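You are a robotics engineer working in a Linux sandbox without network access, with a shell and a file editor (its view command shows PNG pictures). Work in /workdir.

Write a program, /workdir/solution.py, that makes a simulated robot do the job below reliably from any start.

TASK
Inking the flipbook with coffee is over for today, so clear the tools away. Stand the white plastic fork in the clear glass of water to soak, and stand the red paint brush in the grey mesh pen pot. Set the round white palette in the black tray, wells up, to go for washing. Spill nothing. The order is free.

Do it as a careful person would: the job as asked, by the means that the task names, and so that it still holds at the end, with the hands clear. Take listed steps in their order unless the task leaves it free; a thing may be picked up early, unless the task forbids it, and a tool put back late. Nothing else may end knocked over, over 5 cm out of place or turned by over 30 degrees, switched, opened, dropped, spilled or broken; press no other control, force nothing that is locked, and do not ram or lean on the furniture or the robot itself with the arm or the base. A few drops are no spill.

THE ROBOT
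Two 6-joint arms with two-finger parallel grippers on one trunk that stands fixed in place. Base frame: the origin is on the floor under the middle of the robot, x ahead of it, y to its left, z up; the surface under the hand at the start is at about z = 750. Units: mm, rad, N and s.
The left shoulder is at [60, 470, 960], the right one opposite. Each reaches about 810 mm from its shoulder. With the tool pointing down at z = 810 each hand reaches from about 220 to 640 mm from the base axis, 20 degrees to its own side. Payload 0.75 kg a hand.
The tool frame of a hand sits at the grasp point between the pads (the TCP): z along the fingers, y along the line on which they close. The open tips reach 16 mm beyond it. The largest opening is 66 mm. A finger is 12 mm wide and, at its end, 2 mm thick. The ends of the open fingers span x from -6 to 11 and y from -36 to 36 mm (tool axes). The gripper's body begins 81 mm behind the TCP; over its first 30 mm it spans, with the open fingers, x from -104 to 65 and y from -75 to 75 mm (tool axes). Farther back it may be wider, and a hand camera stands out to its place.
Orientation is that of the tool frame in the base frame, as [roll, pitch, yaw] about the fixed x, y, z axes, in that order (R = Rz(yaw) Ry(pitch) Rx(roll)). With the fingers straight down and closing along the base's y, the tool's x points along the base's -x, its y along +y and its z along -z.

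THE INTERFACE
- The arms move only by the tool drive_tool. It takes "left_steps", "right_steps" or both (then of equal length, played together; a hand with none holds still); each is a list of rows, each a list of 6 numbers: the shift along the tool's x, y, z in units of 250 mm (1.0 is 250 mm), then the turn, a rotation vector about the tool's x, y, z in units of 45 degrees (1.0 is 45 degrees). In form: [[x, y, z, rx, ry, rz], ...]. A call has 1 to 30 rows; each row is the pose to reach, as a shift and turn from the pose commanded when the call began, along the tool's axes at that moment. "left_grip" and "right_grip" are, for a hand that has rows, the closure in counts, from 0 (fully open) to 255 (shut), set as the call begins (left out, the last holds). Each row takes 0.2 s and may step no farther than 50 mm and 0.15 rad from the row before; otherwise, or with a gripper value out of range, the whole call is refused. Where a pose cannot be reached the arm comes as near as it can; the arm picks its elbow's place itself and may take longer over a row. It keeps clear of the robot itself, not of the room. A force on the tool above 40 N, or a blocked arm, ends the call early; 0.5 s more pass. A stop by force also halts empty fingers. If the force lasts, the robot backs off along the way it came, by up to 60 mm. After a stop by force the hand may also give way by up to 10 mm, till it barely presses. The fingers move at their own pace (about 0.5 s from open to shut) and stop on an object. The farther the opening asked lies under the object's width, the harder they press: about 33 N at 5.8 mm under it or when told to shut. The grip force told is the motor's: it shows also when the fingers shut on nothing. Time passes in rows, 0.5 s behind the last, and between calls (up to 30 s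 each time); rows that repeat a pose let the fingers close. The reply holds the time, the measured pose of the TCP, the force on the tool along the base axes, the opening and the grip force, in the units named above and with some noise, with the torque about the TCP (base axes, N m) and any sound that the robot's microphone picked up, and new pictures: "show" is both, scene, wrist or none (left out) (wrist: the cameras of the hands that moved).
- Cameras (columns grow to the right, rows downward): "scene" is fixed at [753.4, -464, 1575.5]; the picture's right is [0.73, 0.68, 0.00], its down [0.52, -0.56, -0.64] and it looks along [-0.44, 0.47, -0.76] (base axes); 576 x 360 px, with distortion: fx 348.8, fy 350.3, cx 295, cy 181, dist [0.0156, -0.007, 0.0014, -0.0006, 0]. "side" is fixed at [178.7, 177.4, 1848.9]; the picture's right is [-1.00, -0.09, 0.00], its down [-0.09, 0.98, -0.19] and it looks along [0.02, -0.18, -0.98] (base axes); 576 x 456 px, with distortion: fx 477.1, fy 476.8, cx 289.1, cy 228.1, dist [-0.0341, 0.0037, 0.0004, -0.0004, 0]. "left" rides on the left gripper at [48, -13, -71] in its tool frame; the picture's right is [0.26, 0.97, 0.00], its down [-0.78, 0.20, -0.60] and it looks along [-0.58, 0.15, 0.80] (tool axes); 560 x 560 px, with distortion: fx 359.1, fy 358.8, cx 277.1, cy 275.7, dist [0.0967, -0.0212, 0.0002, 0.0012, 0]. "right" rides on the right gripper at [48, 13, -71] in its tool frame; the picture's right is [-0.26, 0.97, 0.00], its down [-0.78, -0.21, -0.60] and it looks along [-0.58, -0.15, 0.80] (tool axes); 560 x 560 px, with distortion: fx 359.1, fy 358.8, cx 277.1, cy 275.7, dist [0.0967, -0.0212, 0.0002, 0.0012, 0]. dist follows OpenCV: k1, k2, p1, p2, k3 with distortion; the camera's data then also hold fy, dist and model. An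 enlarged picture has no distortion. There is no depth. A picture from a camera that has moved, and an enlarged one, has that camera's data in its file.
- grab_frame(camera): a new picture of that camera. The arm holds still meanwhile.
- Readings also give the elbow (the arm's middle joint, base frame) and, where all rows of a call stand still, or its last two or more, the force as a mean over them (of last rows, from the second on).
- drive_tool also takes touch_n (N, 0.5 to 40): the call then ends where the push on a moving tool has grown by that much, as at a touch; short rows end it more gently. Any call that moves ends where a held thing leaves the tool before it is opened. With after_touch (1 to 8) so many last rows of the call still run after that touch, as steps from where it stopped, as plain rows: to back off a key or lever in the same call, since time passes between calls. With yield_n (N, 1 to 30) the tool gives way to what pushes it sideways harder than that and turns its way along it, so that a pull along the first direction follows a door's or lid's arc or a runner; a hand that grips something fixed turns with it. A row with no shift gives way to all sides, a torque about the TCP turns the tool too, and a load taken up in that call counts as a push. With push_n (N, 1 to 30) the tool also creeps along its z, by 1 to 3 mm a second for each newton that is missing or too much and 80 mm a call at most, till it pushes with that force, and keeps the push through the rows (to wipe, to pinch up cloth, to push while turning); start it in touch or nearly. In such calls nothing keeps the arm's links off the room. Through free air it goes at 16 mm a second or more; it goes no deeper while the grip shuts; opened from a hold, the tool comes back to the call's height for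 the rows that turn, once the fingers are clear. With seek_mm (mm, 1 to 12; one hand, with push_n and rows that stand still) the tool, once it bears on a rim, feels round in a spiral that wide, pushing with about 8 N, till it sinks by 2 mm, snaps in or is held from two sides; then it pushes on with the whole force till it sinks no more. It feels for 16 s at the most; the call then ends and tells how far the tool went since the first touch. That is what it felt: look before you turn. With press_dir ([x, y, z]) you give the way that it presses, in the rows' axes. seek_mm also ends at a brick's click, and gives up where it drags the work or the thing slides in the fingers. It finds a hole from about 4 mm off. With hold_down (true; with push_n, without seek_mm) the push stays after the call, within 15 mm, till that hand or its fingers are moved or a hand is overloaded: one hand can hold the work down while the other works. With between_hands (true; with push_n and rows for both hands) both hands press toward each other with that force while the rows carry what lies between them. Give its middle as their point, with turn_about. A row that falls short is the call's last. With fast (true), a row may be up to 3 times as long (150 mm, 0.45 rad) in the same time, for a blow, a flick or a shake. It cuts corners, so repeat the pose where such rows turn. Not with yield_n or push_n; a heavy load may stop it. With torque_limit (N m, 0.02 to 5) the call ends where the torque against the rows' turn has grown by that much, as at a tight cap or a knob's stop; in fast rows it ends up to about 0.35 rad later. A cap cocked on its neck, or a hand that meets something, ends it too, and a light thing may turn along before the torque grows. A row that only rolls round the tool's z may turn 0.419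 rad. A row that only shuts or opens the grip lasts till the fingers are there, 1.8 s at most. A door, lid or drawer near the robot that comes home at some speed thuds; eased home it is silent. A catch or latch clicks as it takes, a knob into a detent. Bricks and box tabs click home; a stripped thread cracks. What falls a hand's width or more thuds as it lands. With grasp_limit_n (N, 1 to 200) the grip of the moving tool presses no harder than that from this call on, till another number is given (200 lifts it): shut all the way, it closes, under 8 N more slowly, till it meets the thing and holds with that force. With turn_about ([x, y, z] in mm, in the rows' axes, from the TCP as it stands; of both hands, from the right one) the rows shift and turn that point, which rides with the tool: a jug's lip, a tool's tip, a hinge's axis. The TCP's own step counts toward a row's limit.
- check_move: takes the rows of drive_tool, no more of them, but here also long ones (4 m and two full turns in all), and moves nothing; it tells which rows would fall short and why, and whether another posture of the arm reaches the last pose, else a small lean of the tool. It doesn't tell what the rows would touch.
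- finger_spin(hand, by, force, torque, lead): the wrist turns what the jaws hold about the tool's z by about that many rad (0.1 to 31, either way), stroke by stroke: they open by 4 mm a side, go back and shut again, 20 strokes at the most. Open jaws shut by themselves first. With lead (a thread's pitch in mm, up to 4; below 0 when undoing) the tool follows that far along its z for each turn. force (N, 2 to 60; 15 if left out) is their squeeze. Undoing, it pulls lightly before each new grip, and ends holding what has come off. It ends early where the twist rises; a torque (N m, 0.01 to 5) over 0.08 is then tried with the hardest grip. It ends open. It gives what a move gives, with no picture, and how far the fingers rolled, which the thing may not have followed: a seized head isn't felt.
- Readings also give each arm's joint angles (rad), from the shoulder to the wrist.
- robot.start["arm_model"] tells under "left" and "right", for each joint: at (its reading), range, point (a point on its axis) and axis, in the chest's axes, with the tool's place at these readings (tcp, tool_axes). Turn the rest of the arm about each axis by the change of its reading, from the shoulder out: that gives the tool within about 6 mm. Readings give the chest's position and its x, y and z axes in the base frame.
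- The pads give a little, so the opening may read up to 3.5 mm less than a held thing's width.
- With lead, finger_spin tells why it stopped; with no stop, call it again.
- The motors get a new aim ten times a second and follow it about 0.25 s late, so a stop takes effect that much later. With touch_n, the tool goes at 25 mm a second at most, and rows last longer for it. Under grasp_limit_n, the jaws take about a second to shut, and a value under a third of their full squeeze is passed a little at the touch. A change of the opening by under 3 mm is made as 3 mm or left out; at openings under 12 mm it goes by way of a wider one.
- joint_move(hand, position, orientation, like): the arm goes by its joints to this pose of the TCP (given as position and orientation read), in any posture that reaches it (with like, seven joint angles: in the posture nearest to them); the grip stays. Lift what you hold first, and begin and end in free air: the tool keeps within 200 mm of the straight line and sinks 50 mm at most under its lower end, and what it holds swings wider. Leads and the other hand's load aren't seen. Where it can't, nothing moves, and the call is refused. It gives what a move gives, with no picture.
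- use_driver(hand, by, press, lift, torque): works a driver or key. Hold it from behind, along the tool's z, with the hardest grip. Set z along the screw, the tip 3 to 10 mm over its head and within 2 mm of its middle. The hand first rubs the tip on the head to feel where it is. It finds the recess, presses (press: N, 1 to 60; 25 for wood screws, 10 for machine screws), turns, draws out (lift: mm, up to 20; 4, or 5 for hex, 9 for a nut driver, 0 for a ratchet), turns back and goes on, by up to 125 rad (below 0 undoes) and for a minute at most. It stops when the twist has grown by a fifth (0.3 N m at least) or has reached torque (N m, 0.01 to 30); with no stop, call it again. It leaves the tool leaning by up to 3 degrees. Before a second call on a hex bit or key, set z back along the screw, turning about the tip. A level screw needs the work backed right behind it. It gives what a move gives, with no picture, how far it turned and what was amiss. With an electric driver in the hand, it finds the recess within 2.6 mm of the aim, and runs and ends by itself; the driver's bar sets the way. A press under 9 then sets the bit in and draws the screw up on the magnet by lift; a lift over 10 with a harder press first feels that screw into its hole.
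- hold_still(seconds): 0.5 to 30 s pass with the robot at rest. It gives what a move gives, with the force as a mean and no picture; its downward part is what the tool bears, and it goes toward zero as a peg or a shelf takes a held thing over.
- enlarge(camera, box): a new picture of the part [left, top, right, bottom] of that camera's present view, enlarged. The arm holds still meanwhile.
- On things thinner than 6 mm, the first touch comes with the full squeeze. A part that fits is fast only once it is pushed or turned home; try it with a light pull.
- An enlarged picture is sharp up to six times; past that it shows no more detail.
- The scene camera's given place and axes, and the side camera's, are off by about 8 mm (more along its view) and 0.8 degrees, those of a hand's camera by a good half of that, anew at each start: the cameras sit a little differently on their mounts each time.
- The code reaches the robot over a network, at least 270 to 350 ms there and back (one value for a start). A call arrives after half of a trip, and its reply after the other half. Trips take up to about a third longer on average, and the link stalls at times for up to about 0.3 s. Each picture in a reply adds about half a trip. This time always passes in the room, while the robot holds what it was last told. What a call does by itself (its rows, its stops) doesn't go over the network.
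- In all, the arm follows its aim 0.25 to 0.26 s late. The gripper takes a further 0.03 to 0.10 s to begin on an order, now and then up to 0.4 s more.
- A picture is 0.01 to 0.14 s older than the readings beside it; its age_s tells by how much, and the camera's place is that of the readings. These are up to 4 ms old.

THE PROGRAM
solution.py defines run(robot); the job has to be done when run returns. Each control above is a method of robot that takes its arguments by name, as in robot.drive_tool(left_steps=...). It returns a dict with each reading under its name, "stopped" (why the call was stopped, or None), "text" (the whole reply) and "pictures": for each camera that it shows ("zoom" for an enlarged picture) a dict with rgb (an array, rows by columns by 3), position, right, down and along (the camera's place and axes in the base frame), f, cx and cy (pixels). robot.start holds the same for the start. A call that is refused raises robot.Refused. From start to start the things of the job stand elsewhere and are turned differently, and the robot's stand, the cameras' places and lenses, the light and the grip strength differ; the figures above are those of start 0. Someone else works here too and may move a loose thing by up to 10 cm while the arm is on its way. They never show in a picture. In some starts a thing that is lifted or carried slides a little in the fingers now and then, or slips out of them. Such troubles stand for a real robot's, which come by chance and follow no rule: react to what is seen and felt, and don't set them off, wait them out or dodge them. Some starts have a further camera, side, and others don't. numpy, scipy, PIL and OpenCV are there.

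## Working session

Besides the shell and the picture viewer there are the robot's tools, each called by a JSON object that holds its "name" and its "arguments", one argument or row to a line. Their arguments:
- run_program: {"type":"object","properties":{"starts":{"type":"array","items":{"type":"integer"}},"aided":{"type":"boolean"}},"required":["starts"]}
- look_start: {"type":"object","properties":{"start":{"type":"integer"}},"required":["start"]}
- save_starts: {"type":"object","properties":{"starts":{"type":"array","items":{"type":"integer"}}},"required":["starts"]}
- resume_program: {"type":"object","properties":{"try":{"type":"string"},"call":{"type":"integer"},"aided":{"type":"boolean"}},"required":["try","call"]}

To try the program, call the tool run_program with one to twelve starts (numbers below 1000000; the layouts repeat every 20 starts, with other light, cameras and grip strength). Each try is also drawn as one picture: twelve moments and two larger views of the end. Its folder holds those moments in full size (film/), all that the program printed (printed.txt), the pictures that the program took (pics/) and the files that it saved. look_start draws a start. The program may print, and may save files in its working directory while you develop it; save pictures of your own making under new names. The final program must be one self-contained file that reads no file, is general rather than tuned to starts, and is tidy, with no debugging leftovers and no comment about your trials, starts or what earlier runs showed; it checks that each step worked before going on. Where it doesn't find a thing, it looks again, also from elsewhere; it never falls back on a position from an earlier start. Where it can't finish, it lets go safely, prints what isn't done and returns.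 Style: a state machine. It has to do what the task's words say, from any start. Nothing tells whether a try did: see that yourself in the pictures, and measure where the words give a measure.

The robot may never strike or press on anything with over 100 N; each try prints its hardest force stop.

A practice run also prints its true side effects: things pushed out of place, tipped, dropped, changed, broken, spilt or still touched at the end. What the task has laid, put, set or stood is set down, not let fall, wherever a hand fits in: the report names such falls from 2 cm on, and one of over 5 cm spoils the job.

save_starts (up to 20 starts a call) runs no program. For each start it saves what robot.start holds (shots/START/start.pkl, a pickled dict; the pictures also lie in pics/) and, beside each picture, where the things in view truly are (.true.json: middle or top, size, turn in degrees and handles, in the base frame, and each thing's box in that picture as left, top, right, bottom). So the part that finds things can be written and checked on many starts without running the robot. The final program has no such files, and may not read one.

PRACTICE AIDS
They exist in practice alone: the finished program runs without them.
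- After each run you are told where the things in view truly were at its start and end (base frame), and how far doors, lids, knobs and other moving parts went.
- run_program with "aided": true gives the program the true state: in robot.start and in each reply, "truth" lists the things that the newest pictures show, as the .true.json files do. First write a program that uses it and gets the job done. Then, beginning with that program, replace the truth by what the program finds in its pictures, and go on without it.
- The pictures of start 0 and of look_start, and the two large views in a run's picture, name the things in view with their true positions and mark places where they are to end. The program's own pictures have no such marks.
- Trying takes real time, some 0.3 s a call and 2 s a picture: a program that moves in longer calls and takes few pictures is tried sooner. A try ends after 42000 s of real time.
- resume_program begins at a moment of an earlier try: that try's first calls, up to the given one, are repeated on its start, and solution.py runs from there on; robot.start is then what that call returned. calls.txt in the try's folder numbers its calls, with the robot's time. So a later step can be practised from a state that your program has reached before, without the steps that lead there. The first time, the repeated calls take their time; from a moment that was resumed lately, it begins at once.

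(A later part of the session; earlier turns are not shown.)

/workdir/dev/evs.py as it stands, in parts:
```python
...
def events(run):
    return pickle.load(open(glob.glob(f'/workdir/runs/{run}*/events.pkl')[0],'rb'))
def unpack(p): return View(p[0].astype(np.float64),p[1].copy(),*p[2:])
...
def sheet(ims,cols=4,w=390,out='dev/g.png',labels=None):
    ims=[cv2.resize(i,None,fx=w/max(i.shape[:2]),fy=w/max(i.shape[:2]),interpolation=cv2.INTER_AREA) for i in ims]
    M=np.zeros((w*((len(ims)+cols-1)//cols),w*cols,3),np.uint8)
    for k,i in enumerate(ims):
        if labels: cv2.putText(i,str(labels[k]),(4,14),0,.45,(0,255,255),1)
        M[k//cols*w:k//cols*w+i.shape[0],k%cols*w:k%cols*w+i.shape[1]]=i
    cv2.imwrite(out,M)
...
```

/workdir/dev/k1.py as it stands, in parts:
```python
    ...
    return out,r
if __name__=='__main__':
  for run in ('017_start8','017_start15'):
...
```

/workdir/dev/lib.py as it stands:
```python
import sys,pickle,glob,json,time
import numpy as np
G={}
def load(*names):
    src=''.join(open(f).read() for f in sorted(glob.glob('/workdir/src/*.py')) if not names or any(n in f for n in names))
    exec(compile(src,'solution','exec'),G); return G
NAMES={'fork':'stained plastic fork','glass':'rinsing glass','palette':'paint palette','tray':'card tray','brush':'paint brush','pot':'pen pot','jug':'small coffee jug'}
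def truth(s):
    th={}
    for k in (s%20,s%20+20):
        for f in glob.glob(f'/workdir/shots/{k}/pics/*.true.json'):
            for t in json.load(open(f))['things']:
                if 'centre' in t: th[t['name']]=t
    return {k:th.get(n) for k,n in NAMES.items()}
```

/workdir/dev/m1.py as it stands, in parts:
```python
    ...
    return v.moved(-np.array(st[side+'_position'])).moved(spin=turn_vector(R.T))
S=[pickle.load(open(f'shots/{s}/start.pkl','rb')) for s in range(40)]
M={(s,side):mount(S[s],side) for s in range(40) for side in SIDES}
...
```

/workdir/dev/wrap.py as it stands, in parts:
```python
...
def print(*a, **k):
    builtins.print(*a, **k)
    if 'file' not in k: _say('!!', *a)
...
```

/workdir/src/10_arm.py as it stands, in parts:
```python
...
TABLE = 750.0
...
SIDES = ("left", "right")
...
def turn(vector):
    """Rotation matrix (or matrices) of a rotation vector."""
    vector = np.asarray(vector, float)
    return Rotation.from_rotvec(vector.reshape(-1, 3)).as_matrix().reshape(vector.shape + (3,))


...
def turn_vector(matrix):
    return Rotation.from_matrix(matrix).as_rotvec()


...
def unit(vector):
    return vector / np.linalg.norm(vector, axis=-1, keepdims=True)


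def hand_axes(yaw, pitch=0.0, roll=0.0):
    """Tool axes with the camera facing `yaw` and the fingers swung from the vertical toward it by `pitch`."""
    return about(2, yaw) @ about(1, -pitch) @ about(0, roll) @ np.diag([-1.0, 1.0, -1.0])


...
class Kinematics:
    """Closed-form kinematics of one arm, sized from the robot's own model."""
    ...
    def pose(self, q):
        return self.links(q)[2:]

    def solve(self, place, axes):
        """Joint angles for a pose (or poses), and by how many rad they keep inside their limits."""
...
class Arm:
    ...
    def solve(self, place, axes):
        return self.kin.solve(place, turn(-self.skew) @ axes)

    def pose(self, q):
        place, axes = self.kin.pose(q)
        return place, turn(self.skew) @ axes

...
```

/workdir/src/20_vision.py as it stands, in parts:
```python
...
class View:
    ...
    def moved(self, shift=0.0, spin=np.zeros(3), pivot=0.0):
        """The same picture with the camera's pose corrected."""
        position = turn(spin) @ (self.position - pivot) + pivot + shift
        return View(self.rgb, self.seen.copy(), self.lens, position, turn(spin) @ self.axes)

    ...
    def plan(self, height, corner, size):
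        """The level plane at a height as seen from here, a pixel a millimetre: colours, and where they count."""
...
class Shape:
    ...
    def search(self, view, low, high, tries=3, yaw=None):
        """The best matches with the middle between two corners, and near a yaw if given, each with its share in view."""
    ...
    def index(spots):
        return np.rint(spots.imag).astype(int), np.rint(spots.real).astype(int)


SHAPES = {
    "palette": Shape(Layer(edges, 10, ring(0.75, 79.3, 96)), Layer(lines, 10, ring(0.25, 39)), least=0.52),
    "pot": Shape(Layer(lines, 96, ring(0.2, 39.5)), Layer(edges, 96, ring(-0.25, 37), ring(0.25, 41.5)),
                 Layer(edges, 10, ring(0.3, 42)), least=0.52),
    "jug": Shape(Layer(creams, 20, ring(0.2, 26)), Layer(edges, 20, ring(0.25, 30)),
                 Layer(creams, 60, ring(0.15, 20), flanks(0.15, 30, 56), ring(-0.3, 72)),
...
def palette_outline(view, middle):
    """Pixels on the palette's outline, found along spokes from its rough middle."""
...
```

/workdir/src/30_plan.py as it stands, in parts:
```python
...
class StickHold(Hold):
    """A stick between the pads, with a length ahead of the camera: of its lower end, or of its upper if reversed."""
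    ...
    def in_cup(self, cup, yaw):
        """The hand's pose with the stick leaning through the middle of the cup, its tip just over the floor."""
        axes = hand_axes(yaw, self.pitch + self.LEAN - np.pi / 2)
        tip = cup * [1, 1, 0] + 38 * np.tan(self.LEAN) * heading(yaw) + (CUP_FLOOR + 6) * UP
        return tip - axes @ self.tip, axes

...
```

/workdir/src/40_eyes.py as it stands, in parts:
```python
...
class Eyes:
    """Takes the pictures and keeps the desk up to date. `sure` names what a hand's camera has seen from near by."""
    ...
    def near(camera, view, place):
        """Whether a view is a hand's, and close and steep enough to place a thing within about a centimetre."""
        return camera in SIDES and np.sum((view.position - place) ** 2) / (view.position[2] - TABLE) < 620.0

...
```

{"name": "run_program", "arguments": {
  "starts": [8,15,0,4],
  "aided": true
}}

```text
start 8: the program ran to its end; ended at 403 s after 104 calls; force stops 0; side effects: none; picture: runs/018_start8/film.png
truly, at the start (base frame, mm): stained plastic fork middle [446.0, 8.0, 756.0], turned 101.0 degrees; rinsing glass middle [295.0, 30.0, 796.0], turned -130.0 degrees; paint palette middle [579.0, 25.0, 757.0], turned 99.0 degrees; card tray top [370.0, 260.0, 754.0], turned -90.0 degrees; paint brush middle [393.0, -239.0, 753.0], turned 172.0 degrees; pen pot middle [371.0, -146.0, 799.0], turned 107.0 degrees; card tray middle [370.0, 260.0, 782.0], turned -90.0 degrees; small coffee jug middle [560.0, -210.0, 790.0], turned -65.0 degrees
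truly, at the end (base frame, mm): stained plastic fork middle [446.0, 8.0, 756.0], turned 101.0 degrees; rinsing glass middle [295.0, 30.0, 796.0], turned -130.0 degrees; paint palette middle [579.0, 25.0, 757.0], turned 99.0 degrees; card tray top [370.0, 260.0, 754.0], turned -90.0 degrees; paint brush middle [393.0, -239.0, 753.0], turned 172.0 degrees; pen pot middle [371.0, -146.0, 799.0], turned 107.0 degrees; finished card middle [606.0, 237.0, 750.0], its own corners [[557.0, 313.0, 750.0], [558.0, 161.0, 750.0], [655.0, 162.0, 750.0], [653.0, 314.0, 750.0]], 100% lying open; card tray middle [370.0, 260.0, 782.0], turned -90.0 degrees; pencil sketch card middle [736.0, 108.0, 750.0], its own corners [[684.0, 182.0, 750.0], [692.0, 29.0, 750.0], [788.0, 34.0, 750.0], [780.0, 187.0, 750.0]], 100% lying open; pencil sketch card middle [722.0, 275.0, 750.0], its own corners [[676.0, 353.0, 750.0], [671.0, 201.0, 750.0], [768.0, 197.0, 750.0], [773.0, 349.0, 750.0]], 100% lying open; light pad power key middle [603.0, 417.0, 759.0], slid to -0.0 (shut 0.0, open 2.0); key lamp switch middle [854.0, 40.0, 1055.0], turned to 8.0 degrees (shut -8.0, open 8.0); pencil sketch card middle [835.0, 285.0, 750.0], its own corners [[785.0, 360.0, 750.0], [789.0, 208.0, 750.0], [885.0, 210.0, 750.0], [881.0, 362.0, 750.0]], 100% lying open; small coffee jug middle [560.0, -210.0, 790.0], turned -65.0 degrees; half-inked card middle [520.0, 500.0, 759.0], its own corners [[472.0, 576.0, 759.0], [472.0, 424.0, 759.0], [568.0, 424.0, 759.0], [568.0, 576.0, 759.0]], 100% lying open; paper napkin middle [470.0, -350.0, 750.0], its own corners [[393.0, -300.0, 750.0], [420.0, -427.0, 750.0], [547.0, -400.0, 751.0], [520.0, -273.0, 751.0]], 100% lying open
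truly, parts that move: light pad power key slides from 0 (shut) to 2 (open) mm: -0 at the start, -0 to -0 on the way, -0 at the end; desk fan vanes turns from 0 (shut) to 180 (open) degrees: 0 at the start, 0 to 0 on the way, 0 at the end; key lamp switch turns from -8 (shut) to 8 (open) degrees: 8 at the start, 8 to 8 on the way, 8 at the end; dial turns from 0 (shut) to 355 (open) degrees: 0 at the start, 0 to 0 on the way, 0 at the end; desk fan speed dial turns from 0 (shut) to 120 (open) degrees: 0 at the start, 0 to 0 on the way, 0 at the end
Not done: the fork is not in the glass.
Not done: the brush is not in the pot.
Not done: the palette is not in the tray.

start 15: the program ran to its end; ended at 422 s after 105 calls; force stops 0; side effects: none; picture: runs/018_start15/film.png
truly, at the start (base frame, mm): stained plastic fork middle [404.0, 79.0, 756.0], turned -142.0 degrees; rinsing glass middle [246.0, 89.0, 796.0], turned 102.0 degrees; paint palette middle [592.0, 65.0, 757.0], turned 81.0 degrees; card tray top [370.0, 310.0, 754.0], turned -90.0 degrees; paint brush middle [382.0, -159.0, 753.0], turned -102.0 degrees; pen pot middle [266.0, -173.0, 799.0], turned -149.0 degrees; small coffee jug middle [560.0, -160.0, 790.0], turned -65.0 degrees; card tray middle [370.0, 310.0, 782.0], turned -90.0 degrees; paper napkin middle [470.0, -300.0, 750.0], its own corners [[393.0, -250.0, 750.0], [420.0, -377.0, 750.0], [547.0, -350.0, 751.0], [520.0, -223.0, 751.0]], 100% lying open; finished card middle [606.0, 287.0, 750.0], its own corners [[557.0, 363.0, 750.0], [558.0, 211.0, 750.0], [655.0, 211.0, 750.0], [653.0, 364.0, 750.0]], 100% lying open
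truly, at the end (base frame, mm): stained plastic fork middle [404.0, 79.0, 756.0], turned -142.0 degrees; rinsing glass middle [246.0, 89.0, 796.0], turned 102.0 degrees; paint palette middle [592.0, 65.0, 757.0], turned 81.0 degrees; card tray top [370.0, 310.0, 754.0], turned -90.0 degrees; paint brush middle [382.0, -159.0, 753.0], turned -102.0 degrees; pen pot middle [266.0, -173.0, 799.0], turned -149.0 degrees; small coffee jug middle [560.0, -160.0, 790.0], turned -65.0 degrees; finished card middle [606.0, 287.0, 750.0], its own corners [[557.0, 363.0, 750.0], [558.0, 211.0, 750.0], [655.0, 211.0, 750.0], [653.0, 364.0, 750.0]], 100% lying open; card tray middle [370.0, 310.0, 782.0], turned -90.0 degrees; pencil sketch card middle [736.0, 158.0, 750.0], its own corners [[684.0, 231.0, 750.0], [692.0, 79.0, 750.0], [788.0, 84.0, 750.0], [780.0, 236.0, 750.0]], 100% lying open; key lamp switch middle [854.0, 90.0, 1055.0], turned to 8.0 degrees (shut -8.0, open 8.0); pencil sketch card middle [722.0, 325.0, 750.0], its own corners [[677.0, 403.0, 750.0], [671.0, 250.0, 750.0], [768.0, 247.0, 750.0], [773.0, 399.0, 750.0]], 100% lying open; paper napkin middle [470.0, -300.0, 750.0], its own corners [[393.0, -250.0, 750.0], [420.0, -377.0, 750.0], [547.0, -350.0, 751.0], [520.0, -223.0, 751.0]], 100% lying open; wrapped pack of cards middle [560.0, -440.0, 762.0], turned -10.0 degrees
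truly, parts that move: light pad power key slides from 0 (shut) to 2 (open) mm: -0 at the start, -0 to -0 on the way, -0 at the end; desk fan vanes turns from 0 (shut) to 180 (open) degrees: 0 at the start, 0 to 0 on the way, 0 at the end; desk fan speed dial turns from 0 (shut) to 120 (open) degrees: 0 at the start, 0 to 0 on the way, 0 at the end; key lamp switch turns from -8 (shut) to 8 (open) degrees: 8 at the start, 8 to 8 on the way, 8 at the end; dial turns from 0 (shut) to 355 (open) degrees: 0 at the start, 0 to 0 on the way, 0 at the end
Not done: the fork is not in the glass.
Not done: the brush is not in the pot.
Not done: the palette is not in the tray.

start 0: the program ran to its end; ended at 389 s after 100 calls; force stops 0; side effects: none; picture: runs/018_start0/film.png
truly, at the start (base frame, mm): stained plastic fork middle [429.0, -185.0, 756.0], turned -94.0 degrees; rinsing glass middle [343.0, 46.0, 796.0], turned -55.0 degrees; paint palette middle [579.0, -25.0, 757.0], turned 91.0 degrees; card tray top [370.0, 260.0, 754.0], turned -90.0 degrees; paint brush middle [481.0, -248.0, 754.0], turned -81.0 degrees; pen pot middle [231.0, -105.0, 799.0], turned -78.0 degrees; card tray middle [370.0, 260.0, 782.0], turned -90.0 degrees; finished card middle [606.0, 237.0, 750.0], its own corners [[557.0, 313.0, 750.0], [558.0, 161.0, 750.0], [655.0, 161.0, 750.0], [653.0, 314.0, 750.0]], 100% lying open; small coffee jug middle [560.0, -210.0, 790.0], turned -65.0 degrees; paper napkin middle [470.0, -350.0, 750.0], its own corners [[393.0, -300.0, 750.0], [420.0, -427.0, 750.0], [547.0, -400.0, 751.0], [520.0, -273.0, 751.0]], 100% lying open
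truly, at the end (base frame, mm): stained plastic fork middle [429.0, -185.0, 756.0], turned -94.0 degrees; rinsing glass middle [343.0, 46.0, 796.0], turned -55.0 degrees; paint palette middle [579.0, -25.0, 757.0], turned 91.0 degrees; card tray top [370.0, 260.0, 754.0], turned -90.0 degrees; paint brush middle [481.0, -248.0, 754.0], turned -81.0 degrees; pen pot middle [231.0, -105.0, 799.0], turned -78.0 degrees; small coffee jug middle [560.0, -210.0, 790.0], turned -65.0 degrees; card tray middle [370.0, 260.0, 782.0], turned -90.0 degrees; finished card middle [606.0, 237.0, 750.0], its own corners [[557.0, 313.0, 750.0], [558.0, 161.0, 750.0], [655.0, 161.0, 750.0], [653.0, 314.0, 750.0]], 100% lying open; pencil sketch card middle [736.0, 108.0, 750.0], its own corners [[684.0, 181.0, 750.0], [692.0, 29.0, 750.0], [788.0, 34.0, 750.0], [780.0, 186.0, 750.0]], 100% lying open; paper napkin middle [470.0, -350.0, 750.0], its own corners [[393.0, -300.0, 750.0], [420.0, -427.0, 750.0], [547.0, -400.0, 751.0], [520.0, -273.0, 751.0]], 100% lying open; key lamp switch middle [854.0, 40.0, 1055.0], turned to 8.0 degrees (shut -8.0, open 8.0); pencil sketch card middle [722.0, 275.0, 750.0], its own corners [[677.0, 353.0, 750.0], [671.0, 200.0, 750.0], [768.0, 197.0, 750.0], [773.0, 349.0, 750.0]], 100% lying open; wrapped pack of cards middle [560.0, -490.0, 762.0], turned -10.0 degrees
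truly, parts that move: light pad power key slides from 0 (shut) to 2 (open) mm: -0 at the start, -0 to -0 on the way, -0 at the end; desk fan vanes turns from 0 (shut) to 180 (open) degrees: 0 at the start, 0 to 0 on the way, 0 at the end; desk fan speed dial turns from 0 (shut) to 120 (open) degrees: 0 at the start, 0 to 0 on the way, 0 at the end; key lamp switch turns from -8 (shut) to 8 (open) degrees: 8 at the start, 8 to 8 on the way, 8 at the end; dial turns from 0 (shut) to 355 (open) degrees: 0 at the start, 0 to 0 on the way, 0 at the end
Not done: the fork is not in the glass.
Not done: the brush is not in the pot.
Not done: the palette is not in the tray.

start 4: the program ran to its end; ended at 387 s after 103 calls; force stops 0; side effects: none; picture: runs/018_start4/film.png
truly, at the start (base frame, mm): stained plastic fork middle [430.0, -126.0, 756.0], turned -90.0 degrees; rinsing glass middle [327.0, -38.0, 796.0], turned 36.0 degrees; paint palette middle [553.0, -57.0, 757.0], turned -77.0 degrees; card tray top [370.0, 210.0, 754.0], turned -90.0 degrees; paint brush middle [470.0, -263.0, 753.0], turned -90.0 degrees; pen pot middle [261.0, -216.0, 799.0], turned 118.0 degrees; card tray middle [370.0, 210.0, 782.0], turned -90.0 degrees; small coffee jug middle [560.0, -260.0, 790.0], turned -65.0 degrees; paper napkin middle [470.0, -400.0, 750.0], its own corners [[393.0, -350.0, 750.0], [420.0, -477.0, 750.0], [547.0, -450.0, 751.0], [520.0, -323.0, 751.0]], 100% lying open; finished card middle [606.0, 187.0, 750.0], its own corners [[557.0, 263.0, 750.0], [558.0, 111.0, 750.0], [655.0, 111.0, 750.0], [653.0, 264.0, 750.0]], 100% lying open
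truly, at the end (base frame, mm): stained plastic fork middle [430.0, -126.0, 756.0], turned -90.0 degrees; rinsing glass middle [327.0, -38.0, 796.0], turned 36.0 degrees; paint palette middle [553.0, -57.0, 757.0], turned -77.0 degrees; card tray top [370.0, 210.0, 754.0], turned -90.0 degrees; paint brush middle [470.0, -263.0, 753.0], turned -90.0 degrees; pen pot middle [261.0, -216.0, 799.0], turned 118.0 degrees; card tray middle [370.0, 210.0, 782.0], turned -90.0 degrees; small coffee jug middle [560.0, -260.0, 790.0], turned -65.0 degrees; finished card middle [606.0, 187.0, 750.0], its own corners [[557.0, 263.0, 750.0], [558.0, 111.0, 750.0], [655.0, 111.0, 750.0], [653.0, 264.0, 750.0]], 100% lying open; pencil sketch card middle [736.0, 58.0, 750.0], its own corners [[684.0, 131.0, 750.0], [692.0, -21.0, 750.0], [788.0, -16.0, 750.0], [780.0, 136.0, 750.0]], 100% lying open; paper napkin middle [470.0, -400.0, 750.0], its own corners [[393.0, -350.0, 750.0], [420.0, -477.0, 750.0], [547.0, -450.0, 751.0], [520.0, -323.0, 751.0]], 100% lying open; pencil sketch card middle [722.0, 225.0, 750.0], its own corners [[677.0, 303.0, 750.0], [671.0, 150.0, 750.0], [768.0, 147.0, 750.0], [773.0, 299.0, 750.0]], 100% lying open; key lamp switch middle [854.0, -10.0, 1055.0], turned to 8.0 degrees (shut -8.0, open 8.0); wrapped pack of cards middle [560.0, -540.0, 762.0], turned -10.0 degrees
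truly, parts that move: light pad power key slides from 0 (shut) to 2 (open) mm: -0 at the start, -0 to -0 on the way, -0 at the end; desk fan vanes turns from 0 (shut) to 180 (open) degrees: 0 at the start, 0 to 0 on the way, 0 at the end; key lamp switch turns from -8 (shut) to 8 (open) degrees: 8 at the start, 8 to 8 on the way, 8 at the end; dial turns from 0 (shut) to 355 (open) degrees: 0 at the start, 0 to 0 on the way, 0 at the end; desk fan speed dial turns from 0 (shut) to 120 (open) degrees: 0 at the start, 0 to 0 on the way, 0 at the end
Not done: the fork is not in the glass.
Not done: the brush is not in the pot.
Not done: the palette is not in the tray.
```

```bash
cd /workdir && cat > dev/c1.py <<'EOF'
from evs import *
def data(s):
    st=pickle.load(open(f'shots/{s}/start.pkl','rb'));kin={d:Kinematics(st,d) for d in SIDES};out=[]
    for e in pickle.load(open(f'runs/018_start{s}/cal.pkl','rb')):
        v=unpack(e['view']);w=v.moved(e['pose'][0],turn_vector(e['pose'][1]));T=np.array(e['truth']['palette']['centre'])
        S=SHAPES['palette'].search(w,T[:2]-50,T[:2]+50,1)[0]
        o=palette_outline(w,np.array(S[2:4]))
        out.append(dict(side=e['side'],q=e['q'],view=v,o=o,mid=np.array(S[2:4]),T=T,match=S.match,way=e['way']))
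    return kin,out
SIG=np.r_[np.radians([.4,.4,.4,1.5,1.5,1.5]),[4.]*3,np.radians([.6]*3),[1.]*3]
PIV=np.array([5,0,5.])
def cam(kin,e,p):
    P,R=kin.pose(e['q']+p[:6]);v=e['view'];Rm=turn(p[9:12])
    return R@(Rm@(v.position-PIV)+PIV+p[12:15])+P+p[6:9],R@Rm@v.axes
def fit(kin,D,sig=SIG,slop=(.4,.001),h=12.,k=1.5):
    def res(x,raw=False):
        parts=[x[2:33]];E=[]
        for i,e in enumerate(D):
            p=x[3:33].reshape(2,15)[SIDES.index(e['side'])]*sig;c,A=cam(kin[e['side']],e,p);own=x[33+6*i:39+6*i]
            c=c+own[:3]*slop[0];A=turn(own[3:]*slop[1])@A
            rays=np.insert(e['o'],2,1.,axis=-1)@np.linalg.inv(e['view'].lens).T@A.T
            sp=(c+rays*((TABLE+h-c[2])/rays[:,2])[:,None])[:,:2]-x[:2]
            sl=(x[:2]-c[:2])/(c[2]-TABLE)
            er=np.linalg.norm(sp,axis=1)-79-.5*x[2]-k*np.abs(unit(sp)@sl)
            E.append(er);parts+=[np.arcsinh(er/.5)*.6,own]
        return E if raw else np.concatenate(parts)
    r=least_squares(res,np.r_[np.mean([e['mid'] for e in D],0),np.zeros(31+6*len(D))],x_scale='jac');x=r.x
    return x,res(x,True),r
if __name__=='__main__':
  for s in (8,15,0,4):
    kin,D=data(s);print(s,[len(e['o']) for e in D]);D=[e for e in D if len(e['o'])>70]
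    x,E,r=fit(kin,D);C=np.linalg.inv(r.jac.T@r.jac);sd=np.sqrt(np.diag(C))
    print(' mid err',x[:2]-D[0]['T'][:2],'rad',79+.5*x[2],'rms',np.array([e.std() for e in E]).mean().round(2),'own',x[33:].reshape(-1,6).std(0))
    for i,d in enumerate(SIDES):
        U=np.r_[[57.3]*6,[1]*3,[57.3]*3,[1]*3]*SIG
        p=x[3:33].reshape(2,15)[i]*U;print(' ',d,p[:6],p[6:9],p[9:12],p[12:]);p=sd[3:33].reshape(2,15)[i]*U;print('     sd',p[:6],p[6:9],p[9:12],p[12:])
EOF
time python dev/c1.py
```

```text
8 [114, 112, 113, 120, 114, 102, 120, 92, 116, 120, 95, 116, 102, 111, 120, 120, 105, 104, 97, 120, 110, 120, 120, 120]
 mid err [0.93 1.07] rad 78.95357600222795 rms 0.22 own [0.31 0.18 0.29 0.21 0.27 0.12]
  left [-0.42  0.06 -0.22  1.51  0.54  2.55] [2.17 2.77 0.49] [ 0.31 -0.17 -0.41] [-2.03 -0.03 -0.19]
     sd [0.31 0.16 0.13 0.03 0.06 0.57] [3.36 3.42 1.34] [0.08 0.07 0.56] [0.35 0.34 0.8 ]
  right [-0.06  0.08  0.15  1.17 -1.9  -0.52] [-2.16 -2.77  2.81] [ 0.03  0.01 -0.09] [-1.74  0.33 -0.38]
     sd [0.3  0.16 0.14 0.04 0.06 0.57] [3.36 3.42 1.39] [0.08 0.07 0.56] [0.38 0.36 0.82]
15 [95, 113, 117, 95, 110, 88, 120, 110, 120, 119, 89, 111, 104, 112, 120, 119, 91, 120, 113, 96, 114, 113, 112, 96]
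 mid err [2.5  2.66] rad 78.87493765762132 rms 0.23 own [0.39 0.31 0.31 0.25 0.32 0.15]
  left [ 0.08 -0.07  0.19 -1.51 -0.07  1.35] [ 1.02 -1.62 -0.24] [ 0.06  0.14 -0.21] [-1.88 -0.23  0.12]
     sd [0.31 0.16 0.13 0.03 0.06 0.57] [3.36 3.43 1.36] [0.09 0.08 0.56] [0.4  0.37 0.81]
  right [ 0.25  0.19 -0.47 -0.2  -1.28  0.26] [-1.    1.62  0.45] [ 0.35 -0.1   0.03] [-1.31  0.28 -0.77]
     sd [0.29 0.18 0.17 0.04 0.07 0.57] [3.36 3.43 1.56] [0.1  0.08 0.56] [0.41 0.4  0.83]
0 [92, 101, 63, 118, 105, 57, 120, 71, 89, 106, 90, 84, 101, 93, 106, 120, 120, 100, 106, 99, 120, 120, 99, 120]
 mid err [1.49 8.14] rad 78.95868397953942 rms 0.39 own [0.36 0.25 0.34 0.23 0.31 0.09]
  left [-0.41 -0.13  0.29  0.13 -0.17  0.07] [-0.6   5.09  0.51] [ 0.14  0.68 -0.01] [-1.81 -0.11 -0.44]
     sd [0.3  0.16 0.15 0.04 0.06 0.57] [3.36 3.42 1.41] [0.08 0.07 0.56] [0.35 0.34 0.84]
  right [-0.51  0.16 -0.54  5.01 -1.79 -3.04] [ 0.61 -5.09  3.05] [ 0.19  0.1  -0.48] [-1.88 -0.1  -0.39]
     sd [0.31 0.17 0.14 0.05 0.06 0.57] [3.36 3.42 1.5 ] [0.11 0.09 0.56] [0.42 0.46 0.84]
4 [88, 112, 98, 120, 120, 112, 88, 85, 73, 99, 115, 101, 117, 120, 108, 118, 120, 104, 98, 120, 107, 103, 120, 103]
 mid err [-2.75 -5.53] rad 78.97648403566048 rms 0.23 own [0.37 0.32 0.27 0.28 0.2  0.13]
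  left [-0.09 -0.01  0.13  1.36  0.31 -1.11] [ 1.99 -1.11  1.08] [-0.33 -0.16  0.19] [-1.9  -0.36 -0.24]
     sd [0.3  0.17 0.15 0.04 0.06 0.57] [3.36 3.38 1.45] [0.08 0.07 0.56] [0.37 0.36 0.82]
  right [ 0.24  0.32  0.12 -2.72  0.88 -2.33] [-1.98  1.1   2.75] [-0.3   0.03 -0.38] [-1.71  0.34 -0.42]
     sd [0.32 0.15 0.12 0.03 0.06 0.57] [3.36 3.38 1.25] [0.09 0.08 0.56] [0.4  0.39 0.8 ]
real	0m33.300s
user	0m41.815s
sys	0m0.590s
```

```bash
cd /workdir
cat dev/v4.py; python dev/v4.py carry_stick,stand 017_start9 015_start0 015_start4 015_start6 015_start7 2>&1 | tail -20
```

```text
from evs import *
ims=[];L=[]
for run in sys.argv[2:]:
  for e in events(run):
    if e['kind']=='inhand' and e['tag']==sys.argv[1] and e['name'] in STICKS:
        v=unpack(e['view']);ims.append(pic(v,tint=False));L.append('%s %s %s p%.0f'%(run[-3:],e['name'],e['side'],np.degrees(e['pitch'])))
sheet(ims,cols=4,w=390,labels=L)
Traceback (most recent call last):
  File "/workdir/dev/v4.py", line 7, in <module>
    sheet(ims,cols=4,w=390,labels=L)
    ~~~~~^^^^^^^^^^^^^^^^^^^^^^^^^^^
  File "/workdir/dev/evs.py", line 20, in sheet
    cv2.imwrite(out,M)
    ~~~~~~~~~~~^^^^^^^
cv2.error: OpenCV(4.12.0) /io/opencv/modules/imgcodecs/src/loadsave.cpp:1146: error: (-215:Assertion failed) !_img.empty() in function 'imwrite'
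```

```bash
cd /workdir && sed -i "s/e\['tag'\]==sys.argv\[1\]/e['tag'] in sys.argv[1].split(',')/; s/L.append('%s %s %s p%.0f'%(run\[-3:\],e\['name'\],e\['side'\],np.degrees(e\['pitch'\])))/L.append('%s %s %s %s p%.0f L%.0f'%(run[-3:],e['tag'],e['name'],e['side'],np.degrees(e['pitch']),e['length']))/" dev/v4.py && python dev/v4.py carry_stick,stand 017_start9 015_start0 015_start6 015_start7 2>&1 | tail -20
```

```text
(no output)
```

View /workdir/dev/g.png

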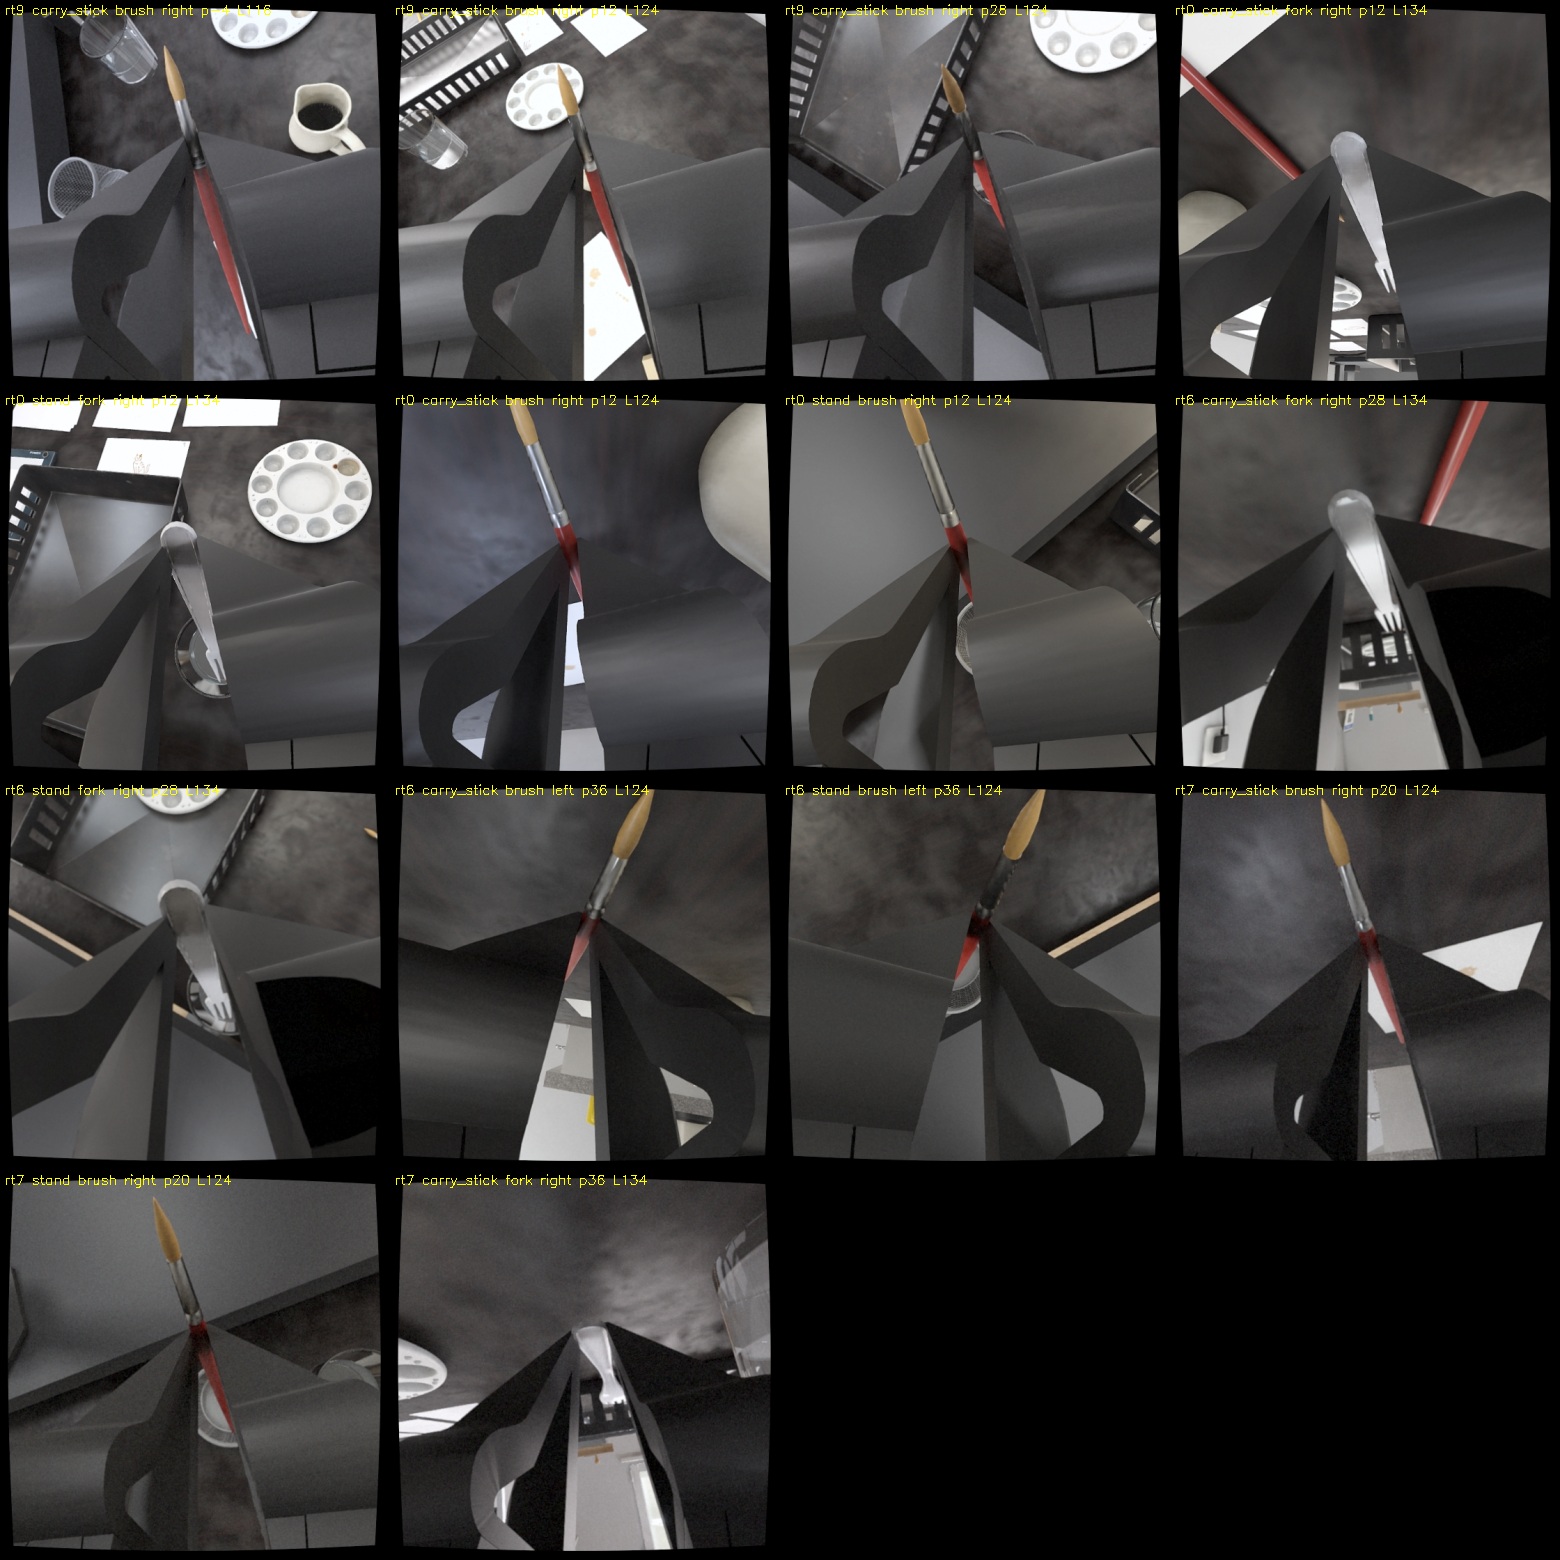

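```bash
cd /workdir && for d in runs/01[2-7]*; do [ -f $d/log.txt ] && grep -B3 -E "left the tool|not between" $d/log.txt | grep -E "shut w|STOP|not between|CARRY|STAND" | sed "s|^|$(basename $d) |" | sed -e 's/stopped in row//; s/the held thing left the tool; the commanded pose is now the measured one None//' | cut -c1-120; done; cat > dev/s1.py <<'EOF'
from k1 import *
T=pickle.load(open('runs/017_start9/tour.pkl','rb'));print(T[0].keys())
st=pickle.load(open('shots/9/start.pkl','rb'));last=None
for e in T:
    kin=Kinematics(st,e['side']);P,R=kin.pose(e['q']);c=(np.array(e['truth']['centre'])-P)@R-e['mid']
    d=e['dir'];a=c@d;p=c@np.cross([0,1,0],d)
    if last is None or e['now']-last>30: print('\n',e['name'],end=' ')
    last=e['now'];print('%.0f:%.0f,%.0f'%(e['now'],a,p),end=' ')
EOF
python dev/s1.py
```

```text
013_start2  233.3 #69    shut w 40.8 moved [1.1 0.9 0.8]
013_start2  236.1 #70    STOP  8 (left hand):  [599.5, 58.6, 791.2] [ 3.2 -1.6  0.5] w 0.0
013_start2  599.3 #237    shut w 2.6 moved [0.4 0.6 0.5]
013_start2  599.3 #237 !! In 'grasp': the brush is not between the fingers.
013_start2  641.3 #262    shut w 2.9 moved [-0.9  0.8  0.3]
013_start2  641.3 #262 !! In 'grasp': the brush is not between the fingers.
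015_start4  360.5 #132 CARRY_STICK w 13.1
015_start4  362.3 #133    STOP  1 (right hand):  [414.9, -242.1, 805.4] [-2.5 -0.2 -1.6] w 0.0
015_start7  364.7 #132    shut w 1.8
015_start7  364.7 #133 !! In 'grasp': the fork is not between the fingers.
015_start7  474.9 #184 CARRY_STICK w 12.5
015_start7  478.2 #185    STOP  8 (right hand):  [393.5, -65.3, 877.1] [ 0.  -0.7  1. ] w 0.0
016_start5  280.6 #94    shut w 11.2
016_start5  284.1 #96    STOP  8 (left hand):  [480.4, 170.2, 796.0] [ 2.2 -0.3  0.2] w 0.0
017_start9  305.3 #99    shut w 11.2
017_start9  434.5 #134    STOP  9 (left hand):  [395.9, 337.6, 969.3] [-2.  -0.1 -0.8] w 0.0
017_start9  508.8 #171    shut w 5.5
017_start9  514.4 #175    STOP  5 (right hand):  [462.6, -254.7, 845.1] [-8.1 -3.3 -0.5] w 0.0
017_start9  901.8 #297 CARRY_STICK w 4.4
017_start9  909.2 #303 !! In 'carry_stick': the brush is not between the fingers.
017_start9 1007.5 #346    shut w 11.8
017_start9 1037.0 #354    STOP  30 (left hand):  [489.0, 174.3, 931.3] [ 3.1 -2.3  0.5] w 0.0
017_start9 1932.8 #627 CARRY_STICK w 4.2
017_start9 1941.3 #634 !! In 'carry_stick': the brush is not between the fingers.
017_start9 2290.2 #744 CARRY_STICK w 4.4
017_start9 2296.4 #750 !! In 'carry_stick': the brush is not between the fingers.
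dict_keys(['side', 'name', 'q', 'way', 'pose', 'truth', 'now', 'skew', 'mid', 'dir'])

 fork 308:-4,3 318:-3,-0 324:-6,1 332:4,-1 346:3,-4 357:9,-2 378:-7,-2 394:6,-2 401:0,3 408:-6,-1 417:-4,-0 432:0,-3 
 brush 512:5,1 
 brush 587:7,0 600:13,2 610:9,0 616:13,-2 623:14,2 633:15,-2 640:17,-0 652:11,-1 665:15,4 679:12,1 693:22,-2 706:17,2 724:22,0 734:25,4 740:24,2 754:20,1 773:25,-4 790:29,4 803:34,2 810:37,-1 822:34,5 834:30,4 850:31,0 855:34,4 862:33,1 880:33,7 890:38,1 902:37,7 
 fork 1010:23,-11 1030:12,-11 
 brush 1573:4,-1 1583:8,-4 1602:12,-7 1621:15,1 1637:19,-3 1654:19,1 1665:16,-5 1674:22,-3 1689:16,0 1705:20,2 1716:20,-5 1722:21,-4 1732:25,-5 1738:23,-5 1749:19,2 1758:22,2 1769:17,-3 1783:25,2 1790:26,-6 1803:21,2 1812:24,-4 1825:26,-0 1847:20,0 1861:25,-2 1872:27,-2 1892:24,2 1914:26,5 1933:35,2 
 brush 2036:1,-2 2047:7,-1 2068:16,-3 2081:14,-5 2102:13,-1 2115:15,-3 2128:15,1 2135:19,-1 2144:12,1 2158:22,-6 2172:12,-3 2184:22,-1 2194:18,-5 2215:16,-1 2230:25,-3 2247:16,1 2263:28,-5 2271:24,-3 2280:28,1 2290:21,1 
```

```bash
cd /workdir && sed -i 's/^FINGER_OUTLINE = .*/FINGER_OUTLINE = np.array([(-12.5, 2.8, -20.0), (-1.0, 0.0, 16.0), (9.0, 0.2, 16.0), (16.7, 14.9, -20.0)])/' src/15_hand.py && cat > dev/c2.py <<'EOF'
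from c1 import *
import c1
SG=np.r_[np.radians([.35,.3,.35,2,2,2]),[3.5]*3,np.radians([.35]*3),[.6]*3]
rng=np.random.default_rng(0)
def poses(kin):
    # look poses and work poses round a spot
    out=[]
    while len(out)<150:
        t=np.array([rng.uniform(240,500),rng.uniform(-250,200),750.]);h=StickHold('brush',np.radians(rng.uniform(0,30)),116.)
        P,R=h.in_cup(t,np.array(rng.uniform(0,6.3)));q,room=kin.solve(P,R)
        A=hand_axes(rng.uniform(0,6.3),rng.uniform(-.7,.1),rng.uniform(-.3,.3));Pl=t-280*A@unit(np.array([-.3,0,.95]))-A@[48,0,-71];ql,r2=kin.solve(Pl,A)
        if room>0 and r2>0: out.append((t,q,h.tip,ql))
    return out
for s in (8,15,0,4):
    kin,D=data(s)
    for e in D: e['view'].position=e['view'].position-[1.8,0,0]
    D=[e for e in D if len(e['o'])>70]
    X=fit(kin,D,SG)[0];PS={d:poses(kin[d]) for d in SIDES}
    for n in (2,3,4,5,7):
        sub=[e for d in SIDES for e in [e for e in D if e['side']==d][:n]]
        x=fit(kin,sub,SG)[0];line='%d n=%d'%(s,n)
        for i,d in enumerate(SIDES):
            p0,p=(v[3:33].reshape(2,15)[i]*SG for v in (X,x));v=[e for e in D if e['side']==d][0]['view'];E=[]
            for t,q,tip,ql in PS[d]:
                c0,A0=cam(kin[d],dict(q=ql,view=v),p0);c,A=cam(kin[d],dict(q=ql,view=v),p);ray=A@A0.T@(t+[0,0,90]-c0);est=c+ray*(840-c[2])/ray[2]-[0,0,90]
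                tips=[]
                for pp in (p0,p):
                    P,R=kin[d].pose(q+pp[:6]);tips.append(P+pp[6:9]+R@tip)
                E.append(tips[0]-tips[1]+est-t)
            line+='  %s rms %s max %.1f'%(d,np.sqrt((np.array(E)**2).mean(0)).round(1),np.linalg.norm(E,axis=1).max())
        print(line)
EOF
time python dev/c2.py
```

```text
8 n=2  left rms [1.3 1.3 1.2] max 4.2  right rms [0.6 0.6 0.9] max 2.1
8 n=3  left rms [0.3 0.3 0.4] max 1.1  right rms [0.6 0.5 0.4] max 1.6
8 n=4  left rms [0.3 0.4 0.6] max 1.2  right rms [0.2 0.2 0.3] max 0.7
8 n=5  left rms [0.3 0.3 0.6] max 1.1  right rms [0.2 0.2 0.5] max 0.8
8 n=7  left rms [0.3 0.4 0.6] max 1.3  right rms [0.3 0.2 0.7] max 1.0
15 n=2  left rms [1.9 1.6 1.4] max 4.8  right rms [0.9 0.8 0.4] max 2.3
15 n=3  left rms [0.4 0.7 0.3] max 1.6  right rms [0.6 0.5 1.2] max 1.9
15 n=4  left rms [0.2 0.2 0.3] max 0.7  right rms [0.5 0.5 1.1] max 1.7
15 n=5  left rms [0.2 0.2 0.4] max 0.6  right rms [0.3 0.3 0.2] max 1.1
15 n=7  left rms [0.1 0.1 0.1] max 0.3  right rms [0.3 0.3 0.4] max 0.9
0 n=2  left rms [0.5 1.  0.3] max 2.4  right rms [3.2 2.9 0.7] max 6.7
0 n=3  left rms [0.7 1.1 0.4] max 2.1  right rms [0.6 0.8 1.1] max 2.8
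0 n=4  left rms [0.3 0.4 0.6] max 1.2  right rms [0.4 0.5 0.8] max 2.0
0 n=5  left rms [0.3 0.5 0.5] max 1.2  right rms [0.3 0.3 0.4] max 1.1
0 n=7  left rms [0.2 0.3 0.3] max 0.7  right rms [0.2 0.2 0.2] max 0.8
4 n=2  left rms [1.7 1.8 1.6] max 4.8  right rms [1.1 0.7 0.6] max 3.4
4 n=3  left rms [0.3 0.4 0.7] max 1.5  right rms [1.  1.3 1. ] max 4.2
4 n=4  left rms [0.3 0.3 0.4] max 1.0  right rms [0.3 0.3 0.2] max 0.9
4 n=5  left rms [0.2 0.3 0.6] max 0.9  right rms [0.2 0.2 0.4] max 0.8
4 n=7  left rms [0.2 0.1 0.1] max 0.5  right rms [0.1 0.2 0.2] max 0.6
real	1m11.937s
user	1m41.530s
sys	0m0.551s
```

```bash
cd /workdir && cat > dev/f1.py <<'EOF'
from evs import *
ims=[];L=[]
for run,t0 in (('017_start9',1040),('017_start9',440),('015_start7',480)):
  n=0
  for e in events(run):
    if e['kind']!='update' or e['t']<t0: continue
    T=e['truth']['fork'];c=np.array(T['centre'])
    for cam,p in e['views'].items():
        v=unpack(p);rgb,seen=v.plan(755.,np.floor(c[:2])-110,np.array([220,220]))
        if seen[60:160,60:160].mean()>.9 and n<6 and (cam in SIDES and Eyes.near(cam,v,c) or n<1):
            S=SHAPES['fork'].search(v,c[:2]-30,c[:2]+30,1)[0]
            ims.append(np.ascontiguousarray((255*(rgb[::-1,:,::-1].clip(0,255)/255)**.8).astype(np.uint8)));L.append('%s %.0f tilt%s m%.2f e%.0f,%.0f'%(cam[:2],e['t'],T['tilt'],S.match,S.x-c[0],S.y-c[1]));n+=1
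sheet([cv2.resize(i,(260,260)) for i in ims],6,260,labels=L)
EOF
python dev/f1.py
```

```text
(no output)
```

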